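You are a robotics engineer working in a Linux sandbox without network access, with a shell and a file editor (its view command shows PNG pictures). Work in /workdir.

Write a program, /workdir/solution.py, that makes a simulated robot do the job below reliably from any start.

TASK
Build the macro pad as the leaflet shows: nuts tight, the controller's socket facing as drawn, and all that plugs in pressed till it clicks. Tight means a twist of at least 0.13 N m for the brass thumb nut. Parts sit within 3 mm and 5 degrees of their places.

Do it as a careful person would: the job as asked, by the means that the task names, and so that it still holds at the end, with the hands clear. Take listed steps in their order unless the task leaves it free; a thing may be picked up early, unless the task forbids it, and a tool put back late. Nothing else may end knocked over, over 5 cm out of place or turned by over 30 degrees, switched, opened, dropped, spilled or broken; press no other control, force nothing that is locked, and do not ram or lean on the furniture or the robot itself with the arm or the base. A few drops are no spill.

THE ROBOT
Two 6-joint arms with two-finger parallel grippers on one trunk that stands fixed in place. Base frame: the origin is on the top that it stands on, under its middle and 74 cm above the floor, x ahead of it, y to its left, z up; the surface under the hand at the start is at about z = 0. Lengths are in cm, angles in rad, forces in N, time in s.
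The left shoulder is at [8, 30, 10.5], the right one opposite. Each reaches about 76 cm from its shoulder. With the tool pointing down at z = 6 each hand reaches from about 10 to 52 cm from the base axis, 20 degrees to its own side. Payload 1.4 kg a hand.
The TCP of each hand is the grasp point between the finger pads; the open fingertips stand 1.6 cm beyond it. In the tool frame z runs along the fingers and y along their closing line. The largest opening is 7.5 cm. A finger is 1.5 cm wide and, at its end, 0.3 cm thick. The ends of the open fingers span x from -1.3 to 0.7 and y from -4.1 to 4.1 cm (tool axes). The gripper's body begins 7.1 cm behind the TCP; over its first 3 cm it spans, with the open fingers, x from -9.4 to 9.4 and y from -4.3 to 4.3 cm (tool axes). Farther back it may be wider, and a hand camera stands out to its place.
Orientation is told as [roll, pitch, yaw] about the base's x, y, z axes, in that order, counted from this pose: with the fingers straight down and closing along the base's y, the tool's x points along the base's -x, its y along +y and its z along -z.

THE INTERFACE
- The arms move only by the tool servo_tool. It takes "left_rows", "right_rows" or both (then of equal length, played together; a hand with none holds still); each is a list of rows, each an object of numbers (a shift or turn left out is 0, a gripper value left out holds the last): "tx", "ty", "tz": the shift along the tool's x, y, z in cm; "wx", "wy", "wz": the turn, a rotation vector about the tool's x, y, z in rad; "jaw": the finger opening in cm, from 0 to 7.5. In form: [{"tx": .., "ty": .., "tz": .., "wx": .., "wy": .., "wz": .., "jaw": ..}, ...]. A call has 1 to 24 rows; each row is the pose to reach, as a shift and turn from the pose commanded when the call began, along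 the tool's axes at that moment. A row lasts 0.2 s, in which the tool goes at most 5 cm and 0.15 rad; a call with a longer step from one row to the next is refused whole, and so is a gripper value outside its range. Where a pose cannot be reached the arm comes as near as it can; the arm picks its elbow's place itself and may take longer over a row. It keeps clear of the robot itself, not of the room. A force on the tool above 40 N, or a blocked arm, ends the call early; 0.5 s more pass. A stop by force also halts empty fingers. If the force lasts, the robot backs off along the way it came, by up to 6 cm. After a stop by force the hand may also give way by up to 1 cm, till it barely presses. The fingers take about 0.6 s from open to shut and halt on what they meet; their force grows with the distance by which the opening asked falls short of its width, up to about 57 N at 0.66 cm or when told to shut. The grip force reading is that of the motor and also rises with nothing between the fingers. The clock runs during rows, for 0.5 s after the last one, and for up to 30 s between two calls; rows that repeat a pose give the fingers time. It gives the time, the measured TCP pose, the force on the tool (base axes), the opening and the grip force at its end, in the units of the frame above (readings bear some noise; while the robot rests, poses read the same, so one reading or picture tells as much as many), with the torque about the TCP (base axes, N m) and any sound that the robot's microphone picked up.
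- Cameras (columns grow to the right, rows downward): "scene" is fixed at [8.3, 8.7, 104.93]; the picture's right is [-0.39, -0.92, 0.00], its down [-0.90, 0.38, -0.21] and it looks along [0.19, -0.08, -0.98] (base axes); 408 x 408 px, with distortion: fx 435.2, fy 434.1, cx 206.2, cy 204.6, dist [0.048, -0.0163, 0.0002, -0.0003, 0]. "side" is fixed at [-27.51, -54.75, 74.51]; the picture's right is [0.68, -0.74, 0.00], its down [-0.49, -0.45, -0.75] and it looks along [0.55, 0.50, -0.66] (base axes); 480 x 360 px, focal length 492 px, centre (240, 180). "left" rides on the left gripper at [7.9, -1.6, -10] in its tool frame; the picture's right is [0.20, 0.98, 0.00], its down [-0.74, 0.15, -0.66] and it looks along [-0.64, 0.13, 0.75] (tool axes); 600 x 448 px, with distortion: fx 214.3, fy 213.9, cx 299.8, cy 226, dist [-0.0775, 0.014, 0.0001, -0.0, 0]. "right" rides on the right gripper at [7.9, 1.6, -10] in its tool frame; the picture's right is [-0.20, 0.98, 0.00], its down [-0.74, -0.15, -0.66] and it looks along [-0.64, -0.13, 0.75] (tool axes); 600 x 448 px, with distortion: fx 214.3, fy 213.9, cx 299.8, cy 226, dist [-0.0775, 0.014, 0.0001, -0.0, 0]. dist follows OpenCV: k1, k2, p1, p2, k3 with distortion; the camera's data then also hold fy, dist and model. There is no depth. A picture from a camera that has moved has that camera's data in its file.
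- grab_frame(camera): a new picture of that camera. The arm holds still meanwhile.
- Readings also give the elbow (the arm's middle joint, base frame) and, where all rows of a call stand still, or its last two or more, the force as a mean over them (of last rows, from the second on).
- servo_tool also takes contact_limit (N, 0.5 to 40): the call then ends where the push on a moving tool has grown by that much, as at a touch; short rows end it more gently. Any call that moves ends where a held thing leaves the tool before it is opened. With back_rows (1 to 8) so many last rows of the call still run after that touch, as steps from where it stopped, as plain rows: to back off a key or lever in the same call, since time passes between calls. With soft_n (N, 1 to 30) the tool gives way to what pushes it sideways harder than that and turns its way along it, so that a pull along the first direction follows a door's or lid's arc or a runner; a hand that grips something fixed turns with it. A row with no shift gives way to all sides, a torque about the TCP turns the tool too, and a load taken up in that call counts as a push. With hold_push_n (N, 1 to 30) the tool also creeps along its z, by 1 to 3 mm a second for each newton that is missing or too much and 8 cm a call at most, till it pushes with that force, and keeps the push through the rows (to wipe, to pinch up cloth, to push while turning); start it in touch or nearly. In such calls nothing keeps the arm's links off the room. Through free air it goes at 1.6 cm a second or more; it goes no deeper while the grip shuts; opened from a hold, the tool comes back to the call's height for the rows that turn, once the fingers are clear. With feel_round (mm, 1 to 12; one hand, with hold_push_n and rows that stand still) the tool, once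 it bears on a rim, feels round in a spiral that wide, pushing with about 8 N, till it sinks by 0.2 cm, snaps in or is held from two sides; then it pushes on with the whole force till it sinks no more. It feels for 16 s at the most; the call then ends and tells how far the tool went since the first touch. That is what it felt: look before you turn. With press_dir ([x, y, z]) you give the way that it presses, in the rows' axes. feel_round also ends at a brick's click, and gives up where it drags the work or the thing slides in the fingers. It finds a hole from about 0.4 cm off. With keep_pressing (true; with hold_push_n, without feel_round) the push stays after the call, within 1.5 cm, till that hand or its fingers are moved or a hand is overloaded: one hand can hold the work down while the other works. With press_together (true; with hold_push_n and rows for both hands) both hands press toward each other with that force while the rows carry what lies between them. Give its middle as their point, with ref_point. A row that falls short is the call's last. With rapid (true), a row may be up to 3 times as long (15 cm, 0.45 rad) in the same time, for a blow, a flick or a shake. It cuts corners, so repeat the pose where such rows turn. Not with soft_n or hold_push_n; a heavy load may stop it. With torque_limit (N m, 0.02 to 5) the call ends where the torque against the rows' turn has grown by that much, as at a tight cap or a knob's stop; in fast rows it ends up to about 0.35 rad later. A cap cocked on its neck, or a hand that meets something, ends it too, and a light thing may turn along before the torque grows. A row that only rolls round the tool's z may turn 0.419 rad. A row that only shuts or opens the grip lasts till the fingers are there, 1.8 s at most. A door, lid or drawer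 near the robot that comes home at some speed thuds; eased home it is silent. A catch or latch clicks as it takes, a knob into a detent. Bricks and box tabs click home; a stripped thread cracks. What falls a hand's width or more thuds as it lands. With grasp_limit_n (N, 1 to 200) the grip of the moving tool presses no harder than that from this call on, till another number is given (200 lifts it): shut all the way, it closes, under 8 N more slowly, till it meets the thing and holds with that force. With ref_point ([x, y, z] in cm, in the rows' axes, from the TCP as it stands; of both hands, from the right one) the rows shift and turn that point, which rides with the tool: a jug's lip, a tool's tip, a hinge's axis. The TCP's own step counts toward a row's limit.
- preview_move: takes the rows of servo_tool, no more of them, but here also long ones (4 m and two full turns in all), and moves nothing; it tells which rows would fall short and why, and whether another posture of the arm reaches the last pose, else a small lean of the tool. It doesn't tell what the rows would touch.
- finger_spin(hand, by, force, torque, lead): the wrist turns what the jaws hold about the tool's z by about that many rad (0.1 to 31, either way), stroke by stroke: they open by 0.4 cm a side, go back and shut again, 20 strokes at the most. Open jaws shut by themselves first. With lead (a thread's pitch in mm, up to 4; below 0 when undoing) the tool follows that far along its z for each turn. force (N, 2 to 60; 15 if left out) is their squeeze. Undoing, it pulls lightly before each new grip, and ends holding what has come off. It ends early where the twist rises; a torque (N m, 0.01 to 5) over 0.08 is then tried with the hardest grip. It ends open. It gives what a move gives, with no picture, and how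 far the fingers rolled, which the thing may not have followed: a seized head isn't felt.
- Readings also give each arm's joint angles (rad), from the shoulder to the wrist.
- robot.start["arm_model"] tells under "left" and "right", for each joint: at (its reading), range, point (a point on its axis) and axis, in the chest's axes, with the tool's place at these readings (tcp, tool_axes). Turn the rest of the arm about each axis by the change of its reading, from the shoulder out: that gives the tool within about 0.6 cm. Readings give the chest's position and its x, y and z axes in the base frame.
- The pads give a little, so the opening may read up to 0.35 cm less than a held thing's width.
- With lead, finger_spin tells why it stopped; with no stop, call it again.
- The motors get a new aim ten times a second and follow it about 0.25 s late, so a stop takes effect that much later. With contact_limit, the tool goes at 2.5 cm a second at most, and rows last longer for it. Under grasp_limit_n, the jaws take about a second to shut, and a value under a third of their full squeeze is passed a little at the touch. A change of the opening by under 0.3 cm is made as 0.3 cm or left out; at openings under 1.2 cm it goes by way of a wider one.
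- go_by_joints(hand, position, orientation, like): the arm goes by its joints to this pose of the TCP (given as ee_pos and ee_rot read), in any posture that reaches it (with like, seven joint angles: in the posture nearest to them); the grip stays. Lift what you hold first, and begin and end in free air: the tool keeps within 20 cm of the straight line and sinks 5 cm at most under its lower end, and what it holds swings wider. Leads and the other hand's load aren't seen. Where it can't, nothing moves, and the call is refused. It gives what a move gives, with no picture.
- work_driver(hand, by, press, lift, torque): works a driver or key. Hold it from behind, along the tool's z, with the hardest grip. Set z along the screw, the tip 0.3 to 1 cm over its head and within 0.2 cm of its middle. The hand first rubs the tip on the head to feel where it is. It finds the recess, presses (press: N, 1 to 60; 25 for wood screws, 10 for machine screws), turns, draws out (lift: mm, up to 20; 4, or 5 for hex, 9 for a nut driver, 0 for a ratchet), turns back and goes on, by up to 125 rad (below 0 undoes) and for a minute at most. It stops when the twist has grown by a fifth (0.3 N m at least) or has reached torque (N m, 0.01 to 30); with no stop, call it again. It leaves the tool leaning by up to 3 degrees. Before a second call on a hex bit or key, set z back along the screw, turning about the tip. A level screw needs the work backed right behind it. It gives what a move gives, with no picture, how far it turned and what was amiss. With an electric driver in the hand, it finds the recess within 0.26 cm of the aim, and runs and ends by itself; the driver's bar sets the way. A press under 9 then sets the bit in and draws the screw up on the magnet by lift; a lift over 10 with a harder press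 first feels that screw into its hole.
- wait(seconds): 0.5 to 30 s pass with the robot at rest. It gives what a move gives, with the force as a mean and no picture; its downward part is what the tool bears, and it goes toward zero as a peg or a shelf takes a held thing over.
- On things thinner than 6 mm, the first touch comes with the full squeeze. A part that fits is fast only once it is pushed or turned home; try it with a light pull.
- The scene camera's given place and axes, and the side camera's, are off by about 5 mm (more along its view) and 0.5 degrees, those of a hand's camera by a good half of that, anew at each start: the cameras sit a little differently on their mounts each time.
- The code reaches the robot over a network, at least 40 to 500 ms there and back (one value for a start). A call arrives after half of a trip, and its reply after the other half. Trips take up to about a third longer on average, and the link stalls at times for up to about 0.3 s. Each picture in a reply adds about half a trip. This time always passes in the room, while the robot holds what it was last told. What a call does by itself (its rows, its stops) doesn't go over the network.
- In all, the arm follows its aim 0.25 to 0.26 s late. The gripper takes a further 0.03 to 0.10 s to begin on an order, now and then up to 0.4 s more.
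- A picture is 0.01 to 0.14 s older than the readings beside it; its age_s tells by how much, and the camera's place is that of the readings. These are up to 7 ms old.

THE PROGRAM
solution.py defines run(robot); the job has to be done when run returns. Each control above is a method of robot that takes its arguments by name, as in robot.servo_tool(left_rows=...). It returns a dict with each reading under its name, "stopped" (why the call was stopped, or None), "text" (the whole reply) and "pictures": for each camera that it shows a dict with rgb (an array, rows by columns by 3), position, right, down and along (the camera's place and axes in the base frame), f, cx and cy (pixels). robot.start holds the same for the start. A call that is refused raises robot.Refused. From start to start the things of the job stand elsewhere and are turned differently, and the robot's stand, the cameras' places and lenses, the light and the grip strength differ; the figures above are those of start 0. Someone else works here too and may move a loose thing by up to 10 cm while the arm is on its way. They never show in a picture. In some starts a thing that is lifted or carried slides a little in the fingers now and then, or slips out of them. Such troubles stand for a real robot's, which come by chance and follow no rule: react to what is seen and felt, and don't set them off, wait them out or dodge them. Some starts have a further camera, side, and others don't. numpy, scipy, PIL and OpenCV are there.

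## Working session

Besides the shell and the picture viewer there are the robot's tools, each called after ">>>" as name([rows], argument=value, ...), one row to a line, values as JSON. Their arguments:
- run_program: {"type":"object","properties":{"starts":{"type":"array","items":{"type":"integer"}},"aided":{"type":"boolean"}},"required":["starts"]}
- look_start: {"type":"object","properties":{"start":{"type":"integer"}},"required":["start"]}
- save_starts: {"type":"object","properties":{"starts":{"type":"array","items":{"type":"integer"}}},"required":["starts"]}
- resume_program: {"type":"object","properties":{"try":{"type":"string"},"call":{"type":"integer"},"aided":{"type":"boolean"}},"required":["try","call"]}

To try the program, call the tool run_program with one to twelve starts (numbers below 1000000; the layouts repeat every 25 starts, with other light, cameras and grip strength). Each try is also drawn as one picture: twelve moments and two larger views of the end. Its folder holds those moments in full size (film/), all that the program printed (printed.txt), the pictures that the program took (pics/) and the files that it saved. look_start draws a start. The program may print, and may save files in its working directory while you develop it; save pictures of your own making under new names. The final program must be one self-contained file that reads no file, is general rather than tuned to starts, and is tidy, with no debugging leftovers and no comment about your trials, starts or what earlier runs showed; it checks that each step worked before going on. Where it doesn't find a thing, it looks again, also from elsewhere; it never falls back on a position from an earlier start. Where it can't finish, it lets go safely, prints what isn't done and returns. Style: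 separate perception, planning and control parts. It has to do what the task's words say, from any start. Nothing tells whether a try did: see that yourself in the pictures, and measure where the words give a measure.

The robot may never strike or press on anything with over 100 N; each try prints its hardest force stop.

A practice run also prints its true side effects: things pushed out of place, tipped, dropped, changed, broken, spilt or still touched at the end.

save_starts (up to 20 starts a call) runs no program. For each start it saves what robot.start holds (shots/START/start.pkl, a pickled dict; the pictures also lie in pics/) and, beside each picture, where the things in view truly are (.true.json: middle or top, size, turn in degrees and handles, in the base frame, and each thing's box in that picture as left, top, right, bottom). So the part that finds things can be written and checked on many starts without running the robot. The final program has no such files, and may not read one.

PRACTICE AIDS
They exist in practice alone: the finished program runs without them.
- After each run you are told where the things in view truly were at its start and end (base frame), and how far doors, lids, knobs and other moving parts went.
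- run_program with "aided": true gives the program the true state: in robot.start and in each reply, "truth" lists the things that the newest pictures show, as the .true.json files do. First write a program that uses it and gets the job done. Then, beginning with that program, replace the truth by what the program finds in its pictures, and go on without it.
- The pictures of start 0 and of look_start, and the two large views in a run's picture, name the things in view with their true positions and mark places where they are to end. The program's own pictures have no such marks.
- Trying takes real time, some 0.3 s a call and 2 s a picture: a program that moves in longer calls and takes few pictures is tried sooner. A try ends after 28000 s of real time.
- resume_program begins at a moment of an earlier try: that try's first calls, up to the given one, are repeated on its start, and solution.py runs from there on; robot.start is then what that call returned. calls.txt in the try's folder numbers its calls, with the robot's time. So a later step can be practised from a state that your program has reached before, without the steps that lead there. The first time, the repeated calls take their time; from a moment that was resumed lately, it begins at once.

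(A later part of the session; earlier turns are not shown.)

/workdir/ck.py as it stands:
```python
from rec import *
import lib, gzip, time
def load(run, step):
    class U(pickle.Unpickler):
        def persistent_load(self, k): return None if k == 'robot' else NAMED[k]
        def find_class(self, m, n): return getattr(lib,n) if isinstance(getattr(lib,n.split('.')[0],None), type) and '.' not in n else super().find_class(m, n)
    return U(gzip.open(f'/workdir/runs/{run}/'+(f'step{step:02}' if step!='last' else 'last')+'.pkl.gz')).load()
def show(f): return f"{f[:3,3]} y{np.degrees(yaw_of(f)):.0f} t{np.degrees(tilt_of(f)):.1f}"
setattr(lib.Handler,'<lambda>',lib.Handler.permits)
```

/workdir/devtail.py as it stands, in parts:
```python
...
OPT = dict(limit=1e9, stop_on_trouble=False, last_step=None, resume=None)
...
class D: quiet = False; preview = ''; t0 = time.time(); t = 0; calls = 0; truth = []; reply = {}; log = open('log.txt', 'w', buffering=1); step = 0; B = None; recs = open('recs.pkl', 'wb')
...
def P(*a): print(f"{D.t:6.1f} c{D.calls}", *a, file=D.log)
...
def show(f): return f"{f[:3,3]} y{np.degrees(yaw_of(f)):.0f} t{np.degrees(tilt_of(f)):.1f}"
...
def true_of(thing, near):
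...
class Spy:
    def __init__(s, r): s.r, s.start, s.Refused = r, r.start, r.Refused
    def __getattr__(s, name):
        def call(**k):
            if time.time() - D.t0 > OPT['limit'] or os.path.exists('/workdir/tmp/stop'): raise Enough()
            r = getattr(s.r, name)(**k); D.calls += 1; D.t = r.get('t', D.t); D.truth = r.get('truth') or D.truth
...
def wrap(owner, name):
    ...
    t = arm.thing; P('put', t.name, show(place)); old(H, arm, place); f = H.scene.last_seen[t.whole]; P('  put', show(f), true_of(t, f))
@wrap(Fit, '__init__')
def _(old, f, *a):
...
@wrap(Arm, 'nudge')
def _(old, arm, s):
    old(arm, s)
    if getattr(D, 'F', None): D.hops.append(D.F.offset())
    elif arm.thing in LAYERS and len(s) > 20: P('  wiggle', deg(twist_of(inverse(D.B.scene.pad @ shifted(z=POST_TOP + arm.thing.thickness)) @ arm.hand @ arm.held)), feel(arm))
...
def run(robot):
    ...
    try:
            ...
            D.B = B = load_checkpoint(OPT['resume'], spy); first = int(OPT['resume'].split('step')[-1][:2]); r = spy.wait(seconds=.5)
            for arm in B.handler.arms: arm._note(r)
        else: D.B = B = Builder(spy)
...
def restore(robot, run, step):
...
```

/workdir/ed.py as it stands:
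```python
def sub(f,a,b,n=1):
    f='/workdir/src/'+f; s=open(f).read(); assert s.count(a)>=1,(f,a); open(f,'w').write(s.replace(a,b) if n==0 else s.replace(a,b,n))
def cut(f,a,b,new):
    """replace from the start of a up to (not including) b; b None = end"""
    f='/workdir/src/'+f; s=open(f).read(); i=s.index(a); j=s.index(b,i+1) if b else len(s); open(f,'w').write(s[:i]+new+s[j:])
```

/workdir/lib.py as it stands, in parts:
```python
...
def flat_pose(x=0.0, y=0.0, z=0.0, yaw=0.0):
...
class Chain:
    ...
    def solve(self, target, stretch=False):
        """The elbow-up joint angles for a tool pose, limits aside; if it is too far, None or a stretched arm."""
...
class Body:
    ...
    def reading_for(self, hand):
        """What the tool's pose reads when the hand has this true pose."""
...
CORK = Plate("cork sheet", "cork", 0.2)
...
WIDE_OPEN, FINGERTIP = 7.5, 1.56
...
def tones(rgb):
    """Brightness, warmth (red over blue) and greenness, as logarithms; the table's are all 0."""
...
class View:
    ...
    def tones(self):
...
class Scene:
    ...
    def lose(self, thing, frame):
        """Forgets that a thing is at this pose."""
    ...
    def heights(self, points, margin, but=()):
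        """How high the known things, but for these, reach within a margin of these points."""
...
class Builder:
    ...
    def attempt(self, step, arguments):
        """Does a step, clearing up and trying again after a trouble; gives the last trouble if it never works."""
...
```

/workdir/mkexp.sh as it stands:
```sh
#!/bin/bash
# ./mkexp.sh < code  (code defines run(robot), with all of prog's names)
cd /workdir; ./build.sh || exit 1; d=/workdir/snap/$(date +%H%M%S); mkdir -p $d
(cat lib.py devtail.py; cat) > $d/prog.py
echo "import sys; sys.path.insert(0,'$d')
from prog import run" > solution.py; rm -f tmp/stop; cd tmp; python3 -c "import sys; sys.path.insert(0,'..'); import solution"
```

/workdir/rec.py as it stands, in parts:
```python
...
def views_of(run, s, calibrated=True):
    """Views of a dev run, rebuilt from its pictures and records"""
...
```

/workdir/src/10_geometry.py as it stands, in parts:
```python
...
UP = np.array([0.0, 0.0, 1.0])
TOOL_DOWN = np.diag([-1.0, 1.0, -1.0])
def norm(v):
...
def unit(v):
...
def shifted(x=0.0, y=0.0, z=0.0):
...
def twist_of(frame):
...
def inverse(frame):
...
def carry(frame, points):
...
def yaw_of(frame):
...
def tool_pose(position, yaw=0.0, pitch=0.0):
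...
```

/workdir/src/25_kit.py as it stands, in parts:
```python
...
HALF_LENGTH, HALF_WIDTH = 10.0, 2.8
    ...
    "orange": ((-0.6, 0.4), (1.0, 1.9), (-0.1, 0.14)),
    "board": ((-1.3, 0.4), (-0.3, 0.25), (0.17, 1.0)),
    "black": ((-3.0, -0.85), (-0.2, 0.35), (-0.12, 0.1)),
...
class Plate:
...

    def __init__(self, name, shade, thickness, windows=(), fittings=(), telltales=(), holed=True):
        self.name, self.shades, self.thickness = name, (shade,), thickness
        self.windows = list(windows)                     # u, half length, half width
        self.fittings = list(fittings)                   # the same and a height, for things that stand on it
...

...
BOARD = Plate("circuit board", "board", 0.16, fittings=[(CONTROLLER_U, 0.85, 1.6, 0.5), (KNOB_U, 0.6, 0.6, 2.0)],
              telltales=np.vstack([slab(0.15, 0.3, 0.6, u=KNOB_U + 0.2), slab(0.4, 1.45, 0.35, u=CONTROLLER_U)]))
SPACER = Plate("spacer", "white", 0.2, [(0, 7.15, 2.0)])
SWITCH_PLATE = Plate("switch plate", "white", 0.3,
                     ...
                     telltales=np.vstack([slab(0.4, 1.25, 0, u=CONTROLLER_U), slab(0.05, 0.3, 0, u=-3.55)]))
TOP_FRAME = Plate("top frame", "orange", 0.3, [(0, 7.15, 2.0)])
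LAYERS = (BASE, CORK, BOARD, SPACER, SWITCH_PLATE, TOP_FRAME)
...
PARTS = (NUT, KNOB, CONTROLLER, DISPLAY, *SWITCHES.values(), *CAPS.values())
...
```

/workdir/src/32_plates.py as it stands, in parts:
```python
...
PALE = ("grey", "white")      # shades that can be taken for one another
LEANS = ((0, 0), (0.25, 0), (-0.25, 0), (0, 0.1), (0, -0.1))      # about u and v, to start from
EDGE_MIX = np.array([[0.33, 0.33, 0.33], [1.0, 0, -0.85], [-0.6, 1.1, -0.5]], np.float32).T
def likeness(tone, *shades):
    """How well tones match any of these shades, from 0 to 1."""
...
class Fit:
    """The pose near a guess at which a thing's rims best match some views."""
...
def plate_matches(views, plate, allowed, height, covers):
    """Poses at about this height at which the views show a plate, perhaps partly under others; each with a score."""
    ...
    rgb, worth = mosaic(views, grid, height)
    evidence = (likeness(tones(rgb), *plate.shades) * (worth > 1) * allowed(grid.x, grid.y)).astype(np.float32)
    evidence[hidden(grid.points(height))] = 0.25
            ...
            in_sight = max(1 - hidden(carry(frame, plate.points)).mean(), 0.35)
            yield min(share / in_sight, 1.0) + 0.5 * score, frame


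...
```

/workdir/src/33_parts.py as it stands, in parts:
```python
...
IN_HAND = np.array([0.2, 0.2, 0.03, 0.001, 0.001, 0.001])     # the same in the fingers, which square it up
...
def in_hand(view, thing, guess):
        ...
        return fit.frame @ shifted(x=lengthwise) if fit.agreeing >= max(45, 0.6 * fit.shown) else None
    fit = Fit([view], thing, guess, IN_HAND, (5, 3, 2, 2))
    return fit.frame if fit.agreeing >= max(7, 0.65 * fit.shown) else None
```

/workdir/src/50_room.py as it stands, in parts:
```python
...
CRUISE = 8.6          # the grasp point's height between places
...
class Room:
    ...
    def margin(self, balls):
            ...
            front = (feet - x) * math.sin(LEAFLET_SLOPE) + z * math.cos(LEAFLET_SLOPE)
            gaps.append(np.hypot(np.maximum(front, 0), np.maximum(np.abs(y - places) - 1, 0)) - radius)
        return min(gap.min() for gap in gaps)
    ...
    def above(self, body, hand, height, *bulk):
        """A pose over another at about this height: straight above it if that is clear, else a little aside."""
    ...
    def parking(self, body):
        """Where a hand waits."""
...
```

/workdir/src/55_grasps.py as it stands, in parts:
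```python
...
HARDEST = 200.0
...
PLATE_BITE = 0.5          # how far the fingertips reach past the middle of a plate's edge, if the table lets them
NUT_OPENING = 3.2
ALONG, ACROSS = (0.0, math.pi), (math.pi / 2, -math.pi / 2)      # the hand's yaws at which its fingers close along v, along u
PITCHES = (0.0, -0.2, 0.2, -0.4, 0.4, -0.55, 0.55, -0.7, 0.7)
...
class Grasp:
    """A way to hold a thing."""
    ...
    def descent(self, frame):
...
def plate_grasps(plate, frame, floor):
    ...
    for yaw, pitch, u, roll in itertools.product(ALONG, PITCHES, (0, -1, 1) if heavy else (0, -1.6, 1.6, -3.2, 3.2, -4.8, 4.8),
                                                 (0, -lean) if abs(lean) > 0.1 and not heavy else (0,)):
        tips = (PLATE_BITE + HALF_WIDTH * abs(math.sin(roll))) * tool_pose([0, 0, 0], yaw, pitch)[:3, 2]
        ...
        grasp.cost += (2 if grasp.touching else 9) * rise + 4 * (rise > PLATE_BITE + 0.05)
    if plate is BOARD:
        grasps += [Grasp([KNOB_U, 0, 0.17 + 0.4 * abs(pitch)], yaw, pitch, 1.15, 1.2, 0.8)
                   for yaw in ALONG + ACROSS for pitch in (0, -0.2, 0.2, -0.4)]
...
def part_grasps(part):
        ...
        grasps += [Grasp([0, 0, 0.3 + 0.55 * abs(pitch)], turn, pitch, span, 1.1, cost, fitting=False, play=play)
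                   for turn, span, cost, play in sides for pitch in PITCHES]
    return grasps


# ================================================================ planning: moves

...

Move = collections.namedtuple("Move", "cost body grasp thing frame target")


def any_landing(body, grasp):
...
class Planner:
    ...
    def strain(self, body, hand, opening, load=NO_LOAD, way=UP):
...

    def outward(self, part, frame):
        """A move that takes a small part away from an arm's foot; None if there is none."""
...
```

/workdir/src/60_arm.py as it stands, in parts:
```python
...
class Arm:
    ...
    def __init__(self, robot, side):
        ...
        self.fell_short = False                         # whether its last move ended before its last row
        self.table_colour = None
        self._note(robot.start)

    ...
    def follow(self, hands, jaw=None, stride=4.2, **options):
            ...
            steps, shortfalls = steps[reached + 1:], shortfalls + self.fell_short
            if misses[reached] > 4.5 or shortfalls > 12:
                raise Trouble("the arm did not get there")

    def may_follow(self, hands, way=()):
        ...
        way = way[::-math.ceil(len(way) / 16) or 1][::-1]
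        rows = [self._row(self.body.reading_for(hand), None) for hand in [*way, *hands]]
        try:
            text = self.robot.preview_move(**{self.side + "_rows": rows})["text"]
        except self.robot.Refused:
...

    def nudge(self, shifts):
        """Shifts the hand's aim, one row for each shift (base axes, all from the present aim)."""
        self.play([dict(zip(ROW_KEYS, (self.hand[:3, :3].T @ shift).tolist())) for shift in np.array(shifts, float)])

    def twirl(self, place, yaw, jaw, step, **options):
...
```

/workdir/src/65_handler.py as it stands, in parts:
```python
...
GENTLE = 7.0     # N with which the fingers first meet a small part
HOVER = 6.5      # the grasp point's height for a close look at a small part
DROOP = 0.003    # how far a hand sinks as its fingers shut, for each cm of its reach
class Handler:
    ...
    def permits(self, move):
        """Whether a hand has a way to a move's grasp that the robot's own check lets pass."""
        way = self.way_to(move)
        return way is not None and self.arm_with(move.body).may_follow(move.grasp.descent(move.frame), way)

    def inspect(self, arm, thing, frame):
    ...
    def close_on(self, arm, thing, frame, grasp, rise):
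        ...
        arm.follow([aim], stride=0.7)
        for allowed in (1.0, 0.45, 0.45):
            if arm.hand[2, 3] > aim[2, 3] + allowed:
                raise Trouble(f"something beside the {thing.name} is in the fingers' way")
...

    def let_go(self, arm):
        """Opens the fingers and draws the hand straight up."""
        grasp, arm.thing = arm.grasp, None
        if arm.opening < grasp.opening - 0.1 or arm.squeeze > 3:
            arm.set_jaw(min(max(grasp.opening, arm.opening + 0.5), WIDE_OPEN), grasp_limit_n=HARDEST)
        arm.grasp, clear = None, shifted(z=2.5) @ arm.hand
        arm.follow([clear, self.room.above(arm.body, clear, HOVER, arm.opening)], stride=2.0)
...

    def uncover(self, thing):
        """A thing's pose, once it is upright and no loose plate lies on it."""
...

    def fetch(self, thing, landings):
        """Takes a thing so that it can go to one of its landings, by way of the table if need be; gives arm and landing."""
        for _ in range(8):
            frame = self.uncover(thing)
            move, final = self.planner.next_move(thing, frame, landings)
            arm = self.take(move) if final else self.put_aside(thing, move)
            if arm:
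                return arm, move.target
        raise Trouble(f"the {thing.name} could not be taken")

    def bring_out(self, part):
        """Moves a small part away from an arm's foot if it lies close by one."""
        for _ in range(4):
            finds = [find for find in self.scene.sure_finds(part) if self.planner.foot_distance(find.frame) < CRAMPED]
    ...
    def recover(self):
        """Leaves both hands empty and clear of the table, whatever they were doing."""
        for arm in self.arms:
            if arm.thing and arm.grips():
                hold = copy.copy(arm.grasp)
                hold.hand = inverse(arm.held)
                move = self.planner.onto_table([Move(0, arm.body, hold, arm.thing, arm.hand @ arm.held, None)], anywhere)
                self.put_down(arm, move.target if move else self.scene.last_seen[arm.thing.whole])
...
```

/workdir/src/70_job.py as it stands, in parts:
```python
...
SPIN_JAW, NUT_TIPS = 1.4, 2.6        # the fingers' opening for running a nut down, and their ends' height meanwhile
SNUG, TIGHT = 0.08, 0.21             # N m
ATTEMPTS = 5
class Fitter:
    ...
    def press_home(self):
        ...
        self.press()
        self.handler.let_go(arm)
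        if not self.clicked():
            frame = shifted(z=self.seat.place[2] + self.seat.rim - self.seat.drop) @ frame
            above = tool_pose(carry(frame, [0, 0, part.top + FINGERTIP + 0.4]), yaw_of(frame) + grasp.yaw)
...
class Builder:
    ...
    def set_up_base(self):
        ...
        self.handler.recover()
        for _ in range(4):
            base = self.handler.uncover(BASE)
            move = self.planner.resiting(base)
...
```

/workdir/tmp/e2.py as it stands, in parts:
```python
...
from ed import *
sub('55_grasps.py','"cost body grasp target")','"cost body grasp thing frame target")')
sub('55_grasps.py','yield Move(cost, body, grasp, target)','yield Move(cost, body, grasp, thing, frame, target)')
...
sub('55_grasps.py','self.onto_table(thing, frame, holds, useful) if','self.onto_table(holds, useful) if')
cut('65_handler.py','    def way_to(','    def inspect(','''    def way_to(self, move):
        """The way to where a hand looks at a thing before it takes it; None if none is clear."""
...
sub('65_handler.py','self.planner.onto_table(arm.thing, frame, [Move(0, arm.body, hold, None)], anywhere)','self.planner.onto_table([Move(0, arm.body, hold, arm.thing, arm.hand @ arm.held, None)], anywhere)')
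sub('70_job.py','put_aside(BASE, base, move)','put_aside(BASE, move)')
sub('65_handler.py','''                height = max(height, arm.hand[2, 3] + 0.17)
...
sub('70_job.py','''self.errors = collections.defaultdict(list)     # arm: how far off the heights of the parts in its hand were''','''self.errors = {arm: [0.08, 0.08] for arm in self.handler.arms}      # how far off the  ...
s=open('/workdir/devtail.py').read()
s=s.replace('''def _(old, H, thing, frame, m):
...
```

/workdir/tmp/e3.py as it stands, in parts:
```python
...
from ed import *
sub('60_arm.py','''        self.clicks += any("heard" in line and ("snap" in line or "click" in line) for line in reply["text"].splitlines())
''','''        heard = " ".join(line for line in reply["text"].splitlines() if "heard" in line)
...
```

```bash
cd /workdir; cp -r src src_old6; cat > tmp/e1.py <<'E'
import sys; sys.path.insert(0,'/workdir')
from ed import *
# glare on the orange frame
sub('25_kit.py','''    "board": ((-1.3, 0.4)''','''    "paled": ((-0.5, 0.6), (0.4, 1.0), (-0.13, -0.05)),
    "board": ((-1.3, 0.4)''')
sub('25_kit.py','''    def __init__(self, name, shade, thickness, windows=(), fittings=(), telltales=(), holed=True):
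        self.name, self.shades, self.thickness = name, (shade,), thickness
''','''    def __init__(self, name, shades, thickness, windows=(), fittings=(), telltales=(), holed=True):
        self.name, self.thickness = name, thickness
        self.shades = shades                             # its own shade, then others that it shows
''')
for a in ('grey','cork','board'): sub('25_kit.py',f'", "{a}", 0.',f'", ("{a}",), 0.')
sub('25_kit.py','", "white", 0.','", ("white",), 0.',0)
sub('25_kit.py','"top frame", "orange", 0.3','"top frame", ("orange", "paled"), 0.3')
sub('32_plates.py','likeness(tones(rgb), *plate.shades) * (worth > 1)','likeness(tones(rgb), plate.shades[0]) * (worth > 1)')
# a part that has slid in the fingers
cut('33_parts.py','''    fit = Fit([view], thing, guess, IN_HAND''','\n\n\n','''    fits = [Fit([view], thing, guess, IN_HAND, (5, 3, 2, 2))]
    if fits[0].agreeing < 0.3 * fits[0].shown:      # it may have slid along the pads
        fits += [Fit([view], thing, shifted(*slide * view.hand[:3, 0]) @ guess, IN_HAND, (5, 3, 2, 2)) for slide in (-0.8, -0.4, 0.4, 0.8)]
    fit = max(fits, key=lambda fit: fit.agreeing)
    return fit.frame if fit.agreeing >= max(7, 0.65 * fit.shown) else None''') if False else None
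sub('33_parts.py','''    fit = Fit([view], thing, guess, IN_HAND, (5, 3, 2, 2))
''','''    fit = Fit([view], thing, guess, IN_HAND, (5, 3, 2, 2))
    if fit.agreeing < 0.3 * fit.shown:      # it may have slid along the pads
        guesses = [shifted(*slide * view.hand[:3, 0]) @ guess for slide in (-0.8, -0.4, 0.4, 0.8)]
        fit = max((Fit([view], thing, slid, IN_HAND, (5, 3, 2, 2)) for slid in guesses), key=lambda fit: fit.agreeing)
''')
# leaflet
sub('50_room.py','np.maximum(np.abs(y - places) - 1, 0))','np.maximum(np.abs(y - places) - 1 - 0.09 * z, 0))')
sub('70_job.py','''        for _ in range(4):
            base = self''','''        for _ in range(8):
            base = self''')
# blocked fingers
sub('65_handler.py','''        for allowed in (1.0, 0.45, 0.45):
''','''        for allowed in (1.0, 0.45, 0.45, 0.19)[:3 + exact]:
''')
sub('65_handler.py','''    def let_go(self, arm):
        """Opens the fingers and draws the hand straight up."""
        grasp, arm.thing = arm.grasp, None
        if arm.opening < grasp.opening - 0.1 or arm.squeeze > 3:
            arm.set_jaw(min(max(grasp.opening, arm.opening + 0.5), WIDE_OPEN), grasp_limit_n=HARDEST)
''','''    def let_go(self, arm, widest=WIDE_OPEN):
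        """Opens the fingers and draws the hand straight up."""
        grasp, arm.thing = arm.grasp, None
        if arm.opening < grasp.opening - 0.1 or arm.squeeze > 3:
            arm.set_jaw(min(max(grasp.opening, arm.opening + 0.5), widest), grasp_limit_n=HARDEST)
''')
sub('70_job.py','''        self.handler.let_go(arm)
        if not self.clicked():
            frame = shifted''','''        self.handler.let_go(arm, WINDOW_JAW)
        if not self.clicked():
            frame = shifted''')
sub('70_job.py','''SNUG, TIGHT''','''WINDOW_JAW = 3.4                     # the widest that the fingers open within the top frame's window
SNUG, TIGHT''')
# grasps
sub('55_grasps.py','(0, -lean) if abs(lean) > 0.1 and not heavy else (0,)','(0, -lean) if 0.1 < abs(lean) < STEEP and not heavy else (0,)')
sub('55_grasps.py','''    if plate is BOARD:
''','''    if plate is BOARD and abs(lean) < STEEP:
''')
sub('55_grasps.py','''NUT_OPENING = 3.2
''','''STEEP = 0.45              # the most that a hand rolls to take a plate that leans on something
NUT_OPENING = 3.2
''')
sub('55_grasps.py','''                   for turn, span, cost, play in sides for pitch in PITCHES]
    return grasps
''','''                   for turn, span, cost, play in sides for pitch in PITCHES]
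        if not part.turns:                             # a tall part by its top, which lets the hand lean farther out
            grasps.append(Grasp([0.2 * math.cos(yaw), 0.2 * math.sin(yaw), part.top - 0.42], yaw, 0.75, width, 1.1, 1.0, fitting=False))
    return grasps
''')
sub('55_grasps.py','''Move = collections.namedtuple("Move", "cost body grasp thing frame target")
''','''Move = collections.namedtuple("Move", "cost body grasp thing frame target")
Shove = collections.namedtuple("Shove", "cost body hands drag")
''')
sub('55_grasps.py','''    def outward(self, part, frame):''','''    def shove(self, plate, frame):
        """How shut fingers free a plate that leans on something or lies hard by it; None if no hand can do that.

        They push its upper edge off what it leans on, are set on it and drag it away.
        """
        def crossing(side):
            away = -side * unit(frame[:3, 1] * [1, 1, 0])
            line = carry(frame, [0, side * HALF_WIDTH, 0]) + np.outer(np.arange(-7, 20) / 4, away)
            return line, self.scene.heights(line, 1.2, (plate,) + PARTS), away

        line, tops, away = max(map(crossing, (-1, 1)), key=lambda way: way[0][0, 2] + way[1][:7].max())
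        end = 11 + np.argmin(tops[11:])
        low, edge = tops[:end + 1].max() + 0.3, frame[2, 3] + HALF_WIDTH * abs(frame[2, 1])
        spots = [(*line[0, :2], low), (*line[end, :2], low)] if edge > low + 0.3 else [(*line[end, :2], edge + 0.5)]
        drag, shoves = away * (6.0 if plate in (SPACER, TOP_FRAME) else 3.0), []
        for body, yaw, pitch in itertools.product(self.bodies, ALONG, PITCHES):
            hands = [tool_pose(spot, yaw_of(frame) + yaw, pitch) @ shifted(z=-FINGERTIP) for spot in spots]
            cost = max(self.strain(body, hand, 0.0) for hand in (hands[0], shifted(*drag - UP * spots[-1][2]) @ hands[-1]))
            shoves.append(Shove(cost + 3 * abs(pitch) + self.repetition(hands[0]), body, hands, drag))
        return min((shove for shove in shoves if shove.cost < math.inf), key=lambda shove: shove.cost, default=None)

    def outward(self, part, frame):''')
sub('65_handler.py','''    def uncover(self, thing):''','''    def shove(self, plate, frame):
        """Frees a plate that has fallen where the fingers can't get round it; False if there is no way to."""
        shove = self.planner.shove(plate, frame)
        if shove:
            arm = self.arm_with(shove.body)
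            self.planner.tried.append(shove.hands[0])
            self.park(arm.other)
            self.travel(arm, shifted(z=3.5) @ shove.hands[0], 0.0)
            self.scene.lose(plate, frame)
            arm.follow(shove.hands, stride=0.8)
            arm.press(2)
            arm.drag(shove.drag, 2)
            arm.follow([shifted(z=2.5) @ arm.hand, self.room.above(arm.body, arm.hand, CRUISE, 0.0)], 3.0, stride=2.0)
            self.look(arm)
        return bool(shove)

    def uncover(self, thing):''')
sub('65_handler.py','''        for _ in range(8):
            frame = self.uncover(thing)
            move, final = self.planner.next_move(thing, frame, landings)
''','''        for turn in range(8):
            frame = self.uncover(thing)
            move, final = self.planner.next_move(thing, frame, landings)
            fallen = thing in LAYERS and thing in self.scene.last_seen
            if fallen and (move is None or move.cost > AWKWARD + 0.5 * turn) and self.shove(thing, frame):
                continue
''')
sub('65_handler.py','''HOVER = 6.5 ''','''AWKWARD = 4.3    # the cost of a move beyond which a plate is rather shoved to a better place
HOVER = 6.5 ''')
sub('65_handler.py','''        way = self.way_to(move)
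        return way is not None and self.arm_with(move.body).may_follow(move.grasp.descent(move.frame), way)
''','''        arm, way = self.arm_with(move.body), self.way_to(move)
        if way is not None and abs(arm.opening - move.grasp.first.opening) > 0.6:
            arm.set_jaw(move.grasp.first.opening)
        return way is not None and arm.may_follow(move.grasp.descent(move.frame), way)
''')
sub('65_handler.py','''        for arm in self.arms:
            if arm.thing and arm.grips():
''','''        for arm in self.arms:
            if arm.stuck and arm.hand[2, 3] > 5.5:
                arm.swing(self.room.parking(arm.body))
            if arm.thing and arm.grips():
''')
sub('60_arm.py','''        self.table_colour = None
''','''        self.stuck = False                              # whether it could not go on along its last way
        self.table_colour = None
''')
sub('60_arm.py','''            if misses[reached] > 4.5 or shortfalls > 12:
                raise Trouble("the arm did not get there")
''','''            self.stuck = misses[reached] > 4.5 or shortfalls > 8
            if self.stuck:
                raise Trouble("the arm did not get there")

    def swing(self, hand):
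        """Goes to a pose by a way that the robot finds itself."""
        reading, self.stuck = self.body.reading_for(hand), False
        turn = Rotation.from_matrix(reading[:3, :3] @ TOOL_DOWN.T).as_euler("xyz")
        try:
            self._note(self.robot.go_by_joints(hand=self.side, position=reading[:3, 3].tolist(), orientation=turn.tolist(),
                                               like=np.insert(self.body.chain.solve(reading), 2, 0).tolist()))
        except self.robot.Refused as refusal:
            raise Trouble(f"a move was refused: {refusal}")
''')
sub('60_arm.py','''        rows = [self._row(self.body.reading_for(hand), None) for hand in [*way, *hands]]
        try:
''','''        gaps = np.array([twist_of(inverse(self.reading) @ self.body.reading_for(hand)) for hand in [*way, *hands]])
        for last, turn in zip(gaps[:, 3:], gaps[1:, 3:]):
            if last @ turn < -4:      # it has gone past half a turn
                turn -= 2 * math.pi * unit(turn)
        rows = [dict(zip(ROW_KEYS, gap)) for gap in gaps.tolist()]
        try:
''')
sub('60_arm.py','''    def nudge(self, shifts):
        """Shifts the hand's aim, one row for each shift (base axes, all from the present aim)."""
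        self.play([dict(zip(ROW_KEYS, (self.hand[:3, :3].T @ shift).tolist())) for shift in np.array(shifts, float)])
''','''    def nudge(self, shifts, **options):
        """Shifts the hand's aim, one row for each shift (base axes, all from the present aim)."""
        self.play([dict(zip(ROW_KEYS, (self.hand[:3, :3].T @ shift).tolist())) for shift in np.array(shifts, float)], **options)

    def drag(self, shift, force):
        """Moves the hand by a level shift while it pushes down with this force."""
        shares = np.linspace(0, 1, math.ceil(norm(shift) / 0.4) + 1)[1:]
        self.nudge(np.outer(shares, shift), hold_push_n=force, press_dir=(-self.hand[2, :3]).tolist())
''')
E
python3 tmp/e1.py && sed -i "s/^    for arm in B.handler.arms: arm._note(r)$/    for arm in B.handler.arms: arm._note(r); arm.stuck = False/; s/^            for arm in B.handler.arms: arm._note(r)$/            for arm in B.handler.arms: arm._note(r); arm.stuck = False/" devtail.py && python3 - <<'E'
s=open('/workdir/devtail.py').read()
s=s.replace('''def _(old, arm, s):
    old(arm, s)
''','''def _(old, arm, s, **k):
    old(arm, s, **k)
''')
s=s.replace('''@wrap(Fit, '__init__')''','''@wrap(Handler, 'shove')
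def _(old, H, plate, frame):
    s = H.planner.shove(plate, frame); P('SHOVE', plate.name, show(frame), s and (round(s.cost, 1), s.body.side, [h[:3, 3] for h in s.hands], s.drag)); r = old(H, plate, frame); P('  shoved', true_of(plate, frame)); return r
@wrap(Arm, 'swing')
def _(old, arm, hand):
    P('SWING', show(arm.hand)); old(arm, hand); P('  swung', arm.miss(hand))
@wrap(Fit, '__init__')''')
open('/workdir/devtail.py','w').write(s)
E
grep -n "stuck" devtail.py | cut -c1-120; grep -n "=====" runs/046_start3/log.txt; sed -n 8,17p runs/046_start3/log.txt | cut -c1-170; sed -n 72,78p runs/046_start3/calls.txt | cut -c1-150; grep -n "def unit" -A3 src/10_geometry.py
```

```text
166:            for arm in B.handler.arms: arm._note(r); arm.stuck = False
183:    for arm in B.handler.arms: arm._note(r); arm.stuck = False
1:   0.0 c0 ===== 0 look round (real 0 s, cpu 0)
6:  74.1 c35 ===== 1 set up the base (real 108 s, cpu 14)
13: 115.1 c55 ===== 2 lay the cork sheet (real 162 s, cpu 17)
  92.3 c37   confirm [ 0.01  0.   -0.08 -0.46 -0.48 -0.05] true-bel [ 0.26 -0.02  0.09] dy0 tilt0 []
 105.1 c48   in hand ok 65/69 [-0.04  0.02 -0.05  0.27  0.12 -0.11] true-bel [0.22 0.13 0.03] dy-0 tilt1
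 105.1 c48   taken w5.59 gf51.9 F[-0.7, -0.5, -6.4] held [ 0.04  0.02 -0.17 -0.27  0.12  0.11] true-bel [0.23 0.11 0.01] dy-0 tilt1
 105.1 c48 put base [ 18.   -13.     0.89] y131 t0.0
 115.1 c55   put [ 17.93 -13.     0.89] y130 t0.0 true-bel [ 0.27 -0.    0.  ] dy-0 tilt0
 115.1 c55 ===== 2 lay the cork sheet (real 162 s, cpu 17)
 115.1 c55 take cork sheet [ 39.44 -18.02   1.41] y90 t0.1 right cost 0.2 yaw 0 at [0.   0.   0.96] pitch 0 fit=True touch=False
 121.0 c57   confirm [ 0.14  0.03  0.02 -0.21  0.26 -0.04] true-bel [ 0.19 -0.11 -0.03] dy-0 tilt0 []
 135.6 c70   in hand ok 98/102 [ 0.05  0.04  0.01 -0.   -0.06  0.12] true-bel [ 0.22 -0.05 -0.07] dy0 tilt0
 135.6 c70   taken w5.54 gf14.7 F[-1.5, -0.7, -0.4] held [-0.12  0.04 -0.02  0.   -0.06 -0.12] true-bel [ 0.2  -0.05 -0.06] dy0 tilt0
72 141.6 s grab_frame
73 145.1 s servo_tool
74 146.4 s servo_tool
75 147.8 s servo_tool
76 148.2 s grab_frame
77 150.6 s preview_move
78 157.7 s servo_tool
15:def unit(v):
16-    return v / np.maximum(np.linalg.norm(v, axis=-1, keepdims=True), 1e-12)
17-
18-
```

```bash
cd /workdir; python3 - <<'E'
from ed import *
sub('60_arm.py','if last @ turn < -4: ','if norm(turn - last) > math.pi: ')
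E
cat > tmp/exp7.py <<'E'
def run(robot):
  OPT['limit'] = 900
  try:
    B = restore(robot, '046_start3', 2); H = B.handler; S = B.scene
    S.lose(CORK, flat_pose(18.26, -12.89, 4.26, -0.87)); H.look(H.right)
    P(B.attempt(B.lay, (CORK,)))
  except BaseException: P('EXCEPTION', traceback.format_exc()[-1200:])
  finally: P('end real', time.time() - D.t0)
E
./mkexp.sh < tmp/exp7.py
```

```text
(no output)
```

>>> resume_program(try="046_start3", call=75, aided=true)

```text
start 3: the program ran to its end; ended at 214 s after 57 calls; force stops 0; side effects: none; picture: runs/051_start3/film.png
truly, at the start (base frame, cm): macro pad base middle [12.3, -12.4, 1.6], turned -19.0 degrees; cork sheet middle [39.6, -18.0, 1.3], turned -90.0 degrees; green circuit board middle [16.6, -30.1, 1.1], turned 96.0 degrees; white spacer middle [42.1, -41.5, 0.8], turned -86.0 degrees; macro pad switch plate middle [24.1, 5.2, 1.4], turned -88.0 degrees; orange top frame middle [39.6, 5.5, 1.4], turned -90.0 degrees; brass thumb nut middle [16.8, -49.7, 0.7], turned 168.0 degrees; brass thumb nut middle [9.7, -0.9, 0.7], turned 87.0 degrees; blue controller board middle [15.4, 11.7, 0.6], turned 152.0 degrees; small display middle [22.2, -28.2, 0.5], turned -180.0 degrees; red key switch middle [32.8, -25.6, 0.8], turned 64.0 degrees; yellow key switch middle [32.9, -44.8, 0.8], turned -109.0 degrees; green key switch middle [27.8, -38.4, 0.8], turned -87.0 degrees; blue key switch middle [35.0, -30.8, 0.8], turned 156.0 degrees; red keycap middle [31.9, 12.7, 0.6], turned -19.0 degrees; yellow keycap middle [30.0, -16.5, 0.6], turned 2.0 degrees
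truly, at the end (base frame, cm): macro pad base middle [18.2, -13.0, 1.6], turned -50.0 degrees; cork sheet middle [18.2, -13.0, 1.0], turned 130.0 degrees; green circuit board middle [15.6, -32.9, 1.1], turned 101.0 degrees; white spacer middle [42.1, -41.5, 0.8], turned -86.0 degrees; macro pad switch plate middle [24.1, 5.2, 1.4], turned -88.0 degrees; orange top frame middle [39.6, 5.5, 1.4], turned -90.0 degrees; brass thumb nut middle [16.8, -49.7, 0.7], turned 168.0 degrees; brass thumb nut middle [9.7, -0.9, 0.7], turned 87.0 degrees; blue controller board middle [15.4, 11.7, 0.6], turned 152.0 degrees; small display middle [22.2, -28.2, 0.5], turned -180.0 degrees; red key switch middle [32.8, -25.6, 0.8], turned 64.0 degrees; yellow key switch middle [32.9, -44.8, 0.8], turned -109.0 degrees; green key switch middle [27.8, -38.4, 0.8], turned -87.0 degrees; blue key switch middle [35.0, -30.8, 0.8], turned 156.0 degrees; red keycap middle [31.9, 12.7, 0.6], turned -19.0 degrees; yellow keycap middle [30.0, -16.5, 0.6], turned 2.0 degrees
```

```bash
cd /workdir; cut -c1-230 runs/051*/log.txt
```

```text
 149.2 c2 search cork sheet 1 views: [ 15.73 -13.96   0.02] y-49 t32.3 true-bel [ 0.72 -0.08  1.97] dy-1 tilt39
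 149.2 c3   permits False right cost 8.9 yaw 180 lean [0. 0.] right hand would fall short: row 17, 18, 19 (row 17: the arm would meet the robot's body; short by 2.3 cm and 0.0 rad; no clear posture reaches the la
 149.2 c3 SHOVE cork sheet [ 15.73 -13.96   0.02] y-49 t32.3 (0.0, 'right', [array([ 18.8 , -11.2 ,   2.75]), array([ 14.33, -15.21,   2.75])], array([-2.23, -2.01, -0.  ]))
 163.6 c9   shoved true-bel [-2.88 -4.98  0.67] dy19 tilt5
 163.6 c9 search cork sheet 1 views: [ 12.72 -18.94   0.7 ] y-29 t4.6 true-bel [0.17 0.04 0.  ] dy-1 tilt5
 166.4 c11   permits False right cost 2.6 yaw 180 lean [0. 0.] right hand would fall short: row 13, 14, 15 (row 13: the arm would meet the robot's body; short by 2.6 cm and 0.0 rad; no clear posture reaches the la
 166.4 c12   permits False right cost 3.1 yaw 0 lean [0. 0.] right hand would fall short: row 7, 8, 9 (row 7: the arm would meet the robot's body; short by 0.6 cm and 0.0 rad; no clear posture reaches the last p
 166.4 c13   permits False right cost 3.2 yaw 180 lean [0. 0.] right hand would fall short: row 15, 16, 17 (row 15: the arm would meet the robot's body; short by 2.1 cm and 0.0 rad; no clear posture reaches the la
 166.4 c14   permits False right cost 3.2 yaw 0 lean [0. 0.] right hand would fall short: row 7, 8, 9 (row 7: the arm would meet the robot's body; short by 3.5 cm and 0.0 rad; another posture of the arm reaches 
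 166.4 c15   permits False right cost 3.2 yaw 180 lean [0. 0.] right hand would fall short: row 15, 16, 17 (row 15: the arm would meet the robot's body; short by 3.1 cm and 0.0 rad; no clear posture reaches the la
 166.4 c16   permits False right cost 3.4 yaw 180 lean [0. 0.] right hand would fall short: row 13, 14, 15 (row 13: the arm would meet the robot's body; short by 2.7 cm and 0.0 rad; no clear posture reaches the la
 166.4 c17   permits False right cost 3.8 yaw 180 lean [0. 0.] right hand would fall short: row 14, 15, 16 (row 14: the arm would meet the robot's body; short by 3.1 cm and 0.0 rad; no clear posture reaches the la
 166.4 c18   permits False right cost 3.9 yaw 180 lean [0. 0.] right hand would fall short: row 15, 16, 17 (row 15: the arm would meet the robot's body; short by 3.3 cm and 0.0 rad; no clear posture reaches the la
 166.4 c19   permits False right cost 4.2 yaw 180 lean [0. 0.] right hand would fall short: row 15, 16, 17 (row 15: the arm would meet the robot's body; short by 1.8 cm and 0.0 rad; no clear posture reaches the la
 166.4 c20   permits True right cost 4.2 yaw 0 lean [0. 0.] 
 175.3 c23   permits False left cost 3.4 yaw 0 lean [0. 0.] left hand would fall short: row 16, 17, 18 (row 16: the arm would meet the robot's body; short by 0.9 cm and 0.0 rad; no clear posture reaches the las
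 177.0 c25   permits True right cost 4.2 yaw 0 lean [0. 0.] 
 177.0 c26   permits True right cost 4.3 yaw 0 lean [0. 0.] 
 177.0 c27   permits False left cost 4.5 yaw 0 lean [0. 0.] left hand would fall short: row 15, 16, 17 (row 15: the arm would meet the robot's body; short by 1.1 cm and 0.0 rad; no clear posture reaches the las
 177.0 c28   permits False left cost 5.4 yaw 0 lean [0. 0.] left hand would fall short: row 16, 17, 18 (row 16: the arm would meet the robot's body; short by 0.9 cm and 0.0 rad; no clear posture reaches the las
 177.0 c29   permits False left cost 5.5 yaw 0 lean [0. 0.] left hand would fall short: row 16, 17, 18 (row 16: the arm would meet the robot's body; short by 1.0 cm and 0.0 rad; no clear posture reaches the las
 177.0 c30   permits False left cost 5.6 yaw 0 lean [0. 0.] left hand would fall short: row 17, 18 (row 17: the arm would meet the robot's body; short by 1.3 cm and 0.0 rad; no clear posture reaches the last po
 177.0 c31   permits False left cost 6.1 yaw 0 lean [0. 0.] left hand would fall short: row 16, 17, 18 (row 16: the arm would meet the robot's body; short by 1.0 cm and 0.0 rad; no clear posture reaches the las
 177.0 c31 take cork sheet [ 12.72 -18.94   0.7 ] y-29 t4.6 right cost 4.2 yaw 0 at [2.01 0.   1.28] pitch 23 fit=True touch=True
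 184.4 c33   confirm [-0.08  0.02  0.08 -0.03 -0.1  -0.27] true-bel [ 0.24 -0.01 -0.07] dy-0 tilt5 []
 198.2 c45   in hand ok 86/101 [ 0.01  0.04  0.05  1.04 -1.64  0.76] true-bel [ 0.19  0.08 -0.08] dy-0 tilt5
 198.2 c45   taken w5.54 gf13.2 F[-0.3, 2.1, -1.6] held [ 0.    0.04 -0.08 -1.26 -1.64 -0.3 ] true-bel [ 0.22  0.09 -0.08] dy-0 tilt5
 200.7 c47   in hand ok 80/102 [-0.03 -0.    0.02 -0.9  -1.42 -0.36] true-bel [ 0.23 -0.01 -0.11] dy0 tilt1
 200.7 c47   pad 95/96 good=True [-0.02  0.03 -0.02  0.02]
 208.2 c53   in hand ok 72/103 [-0.04 -0.    0.03 -0.52 -1.16 -0.24] true-bel [ 0.25  0.04 -0.06] dy-0 tilt1
 208.2 c53   thread True (0, 0) [-0.01 -0.05  1.47  0.52 -1.03  0.05] w5.54 gf13.4 F[-0.2, 0.0, -0.1]
 212.9 c57   laid True 138/146 [-0.01 -0.11  0.06 -0.42 -0.06  0.16] true-bel [ 0.21 -0.01  0.03] dy-0 tilt0
 212.9 c57 None
 212.9 c57 end real 270.82056951522827
```

```bash
cd /workdir; cat rec.py | head -40; cat > tmp/f2.py <<'E'
import sys; sys.path.insert(0,'/workdir')
from ck import *
vs=views_of('051_start3')
v=vs[0] if not isinstance(vs,dict) else list(vs.values())[0]
print(type(v))
E
python3 tmp/f2.py
```

```text
from lib import *
from dev import *
np.set_printoptions(suppress=True,linewidth=200,precision=2)
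NAMED={t.name:t for t in LAYERS+PARTS}; NAMED.update({f'{p.name}#{i}': t for p in PARTS for i, t in enumerate(p.toppled)})
def recs(run):
    f=open(glob.glob(f'/workdir/runs/{run}')[0]+'/recs.pkl','rb'); o=[]
    while True:
        try: o.append(pickle.load(f))
        except Exception: return o
def start(s): return pickle.load(open(f'/workdir/shots/{s%25}/start.pkl','rb'))
def views_of(run, s, calibrated=True):
    """Views of a dev run, rebuilt from its pictures and records"""
    d=glob.glob(f'/workdir/runs/{run}')[0]; R=recs(run); S=start(s)
    fs=sorted((f[:-4] for f in glob.glob(d+'/pics/*.png') if not f.split('/')[-1].startswith('000')),key=lambda f:int(f.split('/')[-1].split('_')[0]))
    B={k:Body(k,S) for k in ('left','right')}; out=[]
    class Lazy:
        def __len__(s): return min(len(R),len(fs))
        def __getitem__(s,i):
            if i>=len(s): raise IndexError
            r=R[i]; b=Body(r['side'],S); b.errors=r['errors']; b.mount=r['mount']; assert fs[i].endswith(r['side'])
            v=View(loadpic(fs[i]),b,r['reading'],r['opening'],r['balls'],r['table']); v.rec=r; v.file=fs[i]; return v
    return Lazy()Traceback (most recent call last):
  File "/workdir/tmp/f2.py", line 3, in <module>
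    vs=views_of('051_start3')
TypeError: views_of() missing 1 required positional argument: 's'
```

View /workdir/runs/051_start3/film.png

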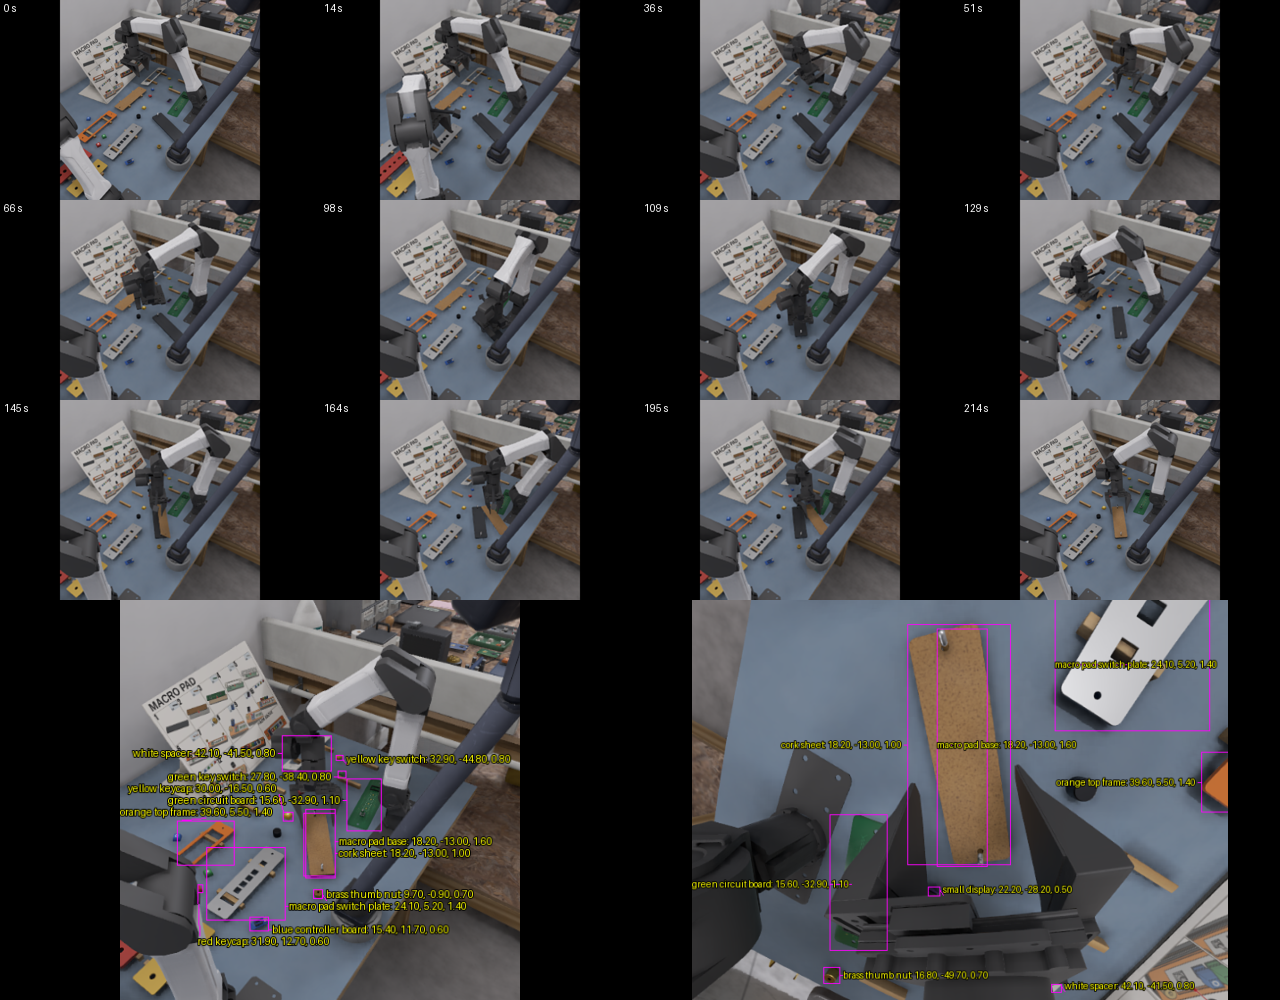

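```bash
cd /workdir; python3 - <<'E'
from ed import *
sub('32_plates.py','LEANS = ((0, 0), (0.25, 0), (-0.25, 0), (0, 0.1), (0, -0.1)) ','LEANS = ((0, 0), (0.25, 0), (-0.25, 0), (0, 0.1), (0, -0.1), (0.6, 0), (-0.6, 0)) ')
sub('32_plates.py','''            yield min(share / in_sight, 1.0) + 0.5 * score, frame
''','''            sunken = max(-carry(frame, plate.corners)[:, 2].min() - 0.6, 0)      # into the table
            yield min(share / in_sight, 1.0) + 0.5 * score - min(0.3 * sunken, 0.3), frame
''')
sub('55_grasps.py','away * (6.0 if plate in (SPACER, TOP_FRAME) else 3.0)','away * (5.4 if plate in (SPACER, TOP_FRAME) else 2.0)')
cut('65_handler.py','    def shove(self','    def uncover','''    def shove(self, plate, frame, shove):
        """Frees a plate that has fallen where the fingers can't get round it."""
        arm = self.arm_with(shove.body)
        self.park(arm.other)
        self.travel(arm, self.room.above(arm.body, shove.hands[-1], CRUISE, 0.0), 0.0)
        frame = self.inspect(arm, plate, frame)
        shove = frame is not None and self.planner.shove(plate, frame, [arm.body])
        if shove:
            self.planner.tried.append(shove.hands[0])
            self.travel(arm, shifted(z=3.5) @ shove.hands[0])
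            self.scene.lose(plate, frame)
            arm.follow(shove.hands, stride=0.8)
            arm.press(2)
            arm.drag(shove.drag, 2)
            arm.follow([shifted(z=2.5) @ arm.hand, self.room.above(arm.body, arm.hand, CRUISE, 0.0)], WIDE_OPEN, stride=2.0)
            self.look(arm)

''')
cut('65_handler.py','    def fetch(self','    def bring_out','''    def fetch(self, thing, landings):
        """Takes a thing so that it can go to one of its landings, by way of the table if need be; gives arm and landing."""
        for turn in range(8):
            frame = self.uncover(thing)
            move, final = self.planner.next_move(thing, frame, landings)
            awkward = thing in LAYERS and thing in self.scene.last_seen and (move is None or move.cost > AWKWARD + 0.5 * turn)
            shove = awkward and self.planner.shove(thing, frame, self.planner.bodies)
            arm = self.shove(thing, frame, shove) if shove else self.take(move) if final else self.put_aside(thing, move)
            if arm:
                return arm, move.target
        raise Trouble(f"the {thing.name} could not be taken")

''')
sub('55_grasps.py','''    def shove(self, plate, frame):
        """How shut fingers free a plate that leans on something or lies hard by it; None if no hand can do that.''','''    def shove(self, plate, frame, bodies):
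        """How shut fingers free a plate that leans on something or lies hard by it; None if none of these arms can do that.''')
sub('55_grasps.py','in itertools.product(self.bodies, ALONG, PITCHES):','in itertools.product(bodies, ALONG, PITCHES):')
s=open('/workdir/devtail.py').read()
a=s.index("@wrap(Handler, 'shove')"); b=s.index("@wrap(Arm, 'swing')")
s=s[:a]+'''@wrap(Handler, 'shove')
def _(old, H, plate, frame, s):
    P('SHOVE', plate.name, show(frame), round(s.cost, 1), s.body.side, [h[:3, 3] for h in s.hands], s.drag); old(H, plate, frame, s); P('  shoved', true_of(plate, frame))
'''+s[b:]
open('/workdir/devtail.py','w').write(s)
E
./build.sh; cat > tmp/f2.py <<'E'
import sys; sys.path.insert(0,'/workdir')
from ck import *
v=views_of('051_start3',3)[0]
for h in (0.2,1.4,1.6,2.9):
    t=time.time(); print(h,[(round(s,2),show(f)) for s,f in plate_matches([v],CORK,lambda x,y:x>0,h,())],round(time.time()-t,1))
E
python3 tmp/f2.py
```

```text
0.2 [(np.float64(1.33), '[ 16.32 -14.07   1.92] y130 t38.8')] 0.1
1.4 [(np.float64(1.3), '[ 16.33 -14.08   1.94] y130 t38.9')] 0.1
1.6 [(np.float64(1.31), '[ 16.32 -14.07   1.92] y130 t38.9')] 0.1
2.9 [(np.float64(1.23), '[ 16.32 -14.07   1.93] y130 t38.9'), (np.float64(1.27), '[ 16.33 -14.08   1.93] y130 t38.9')] 0.1
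```

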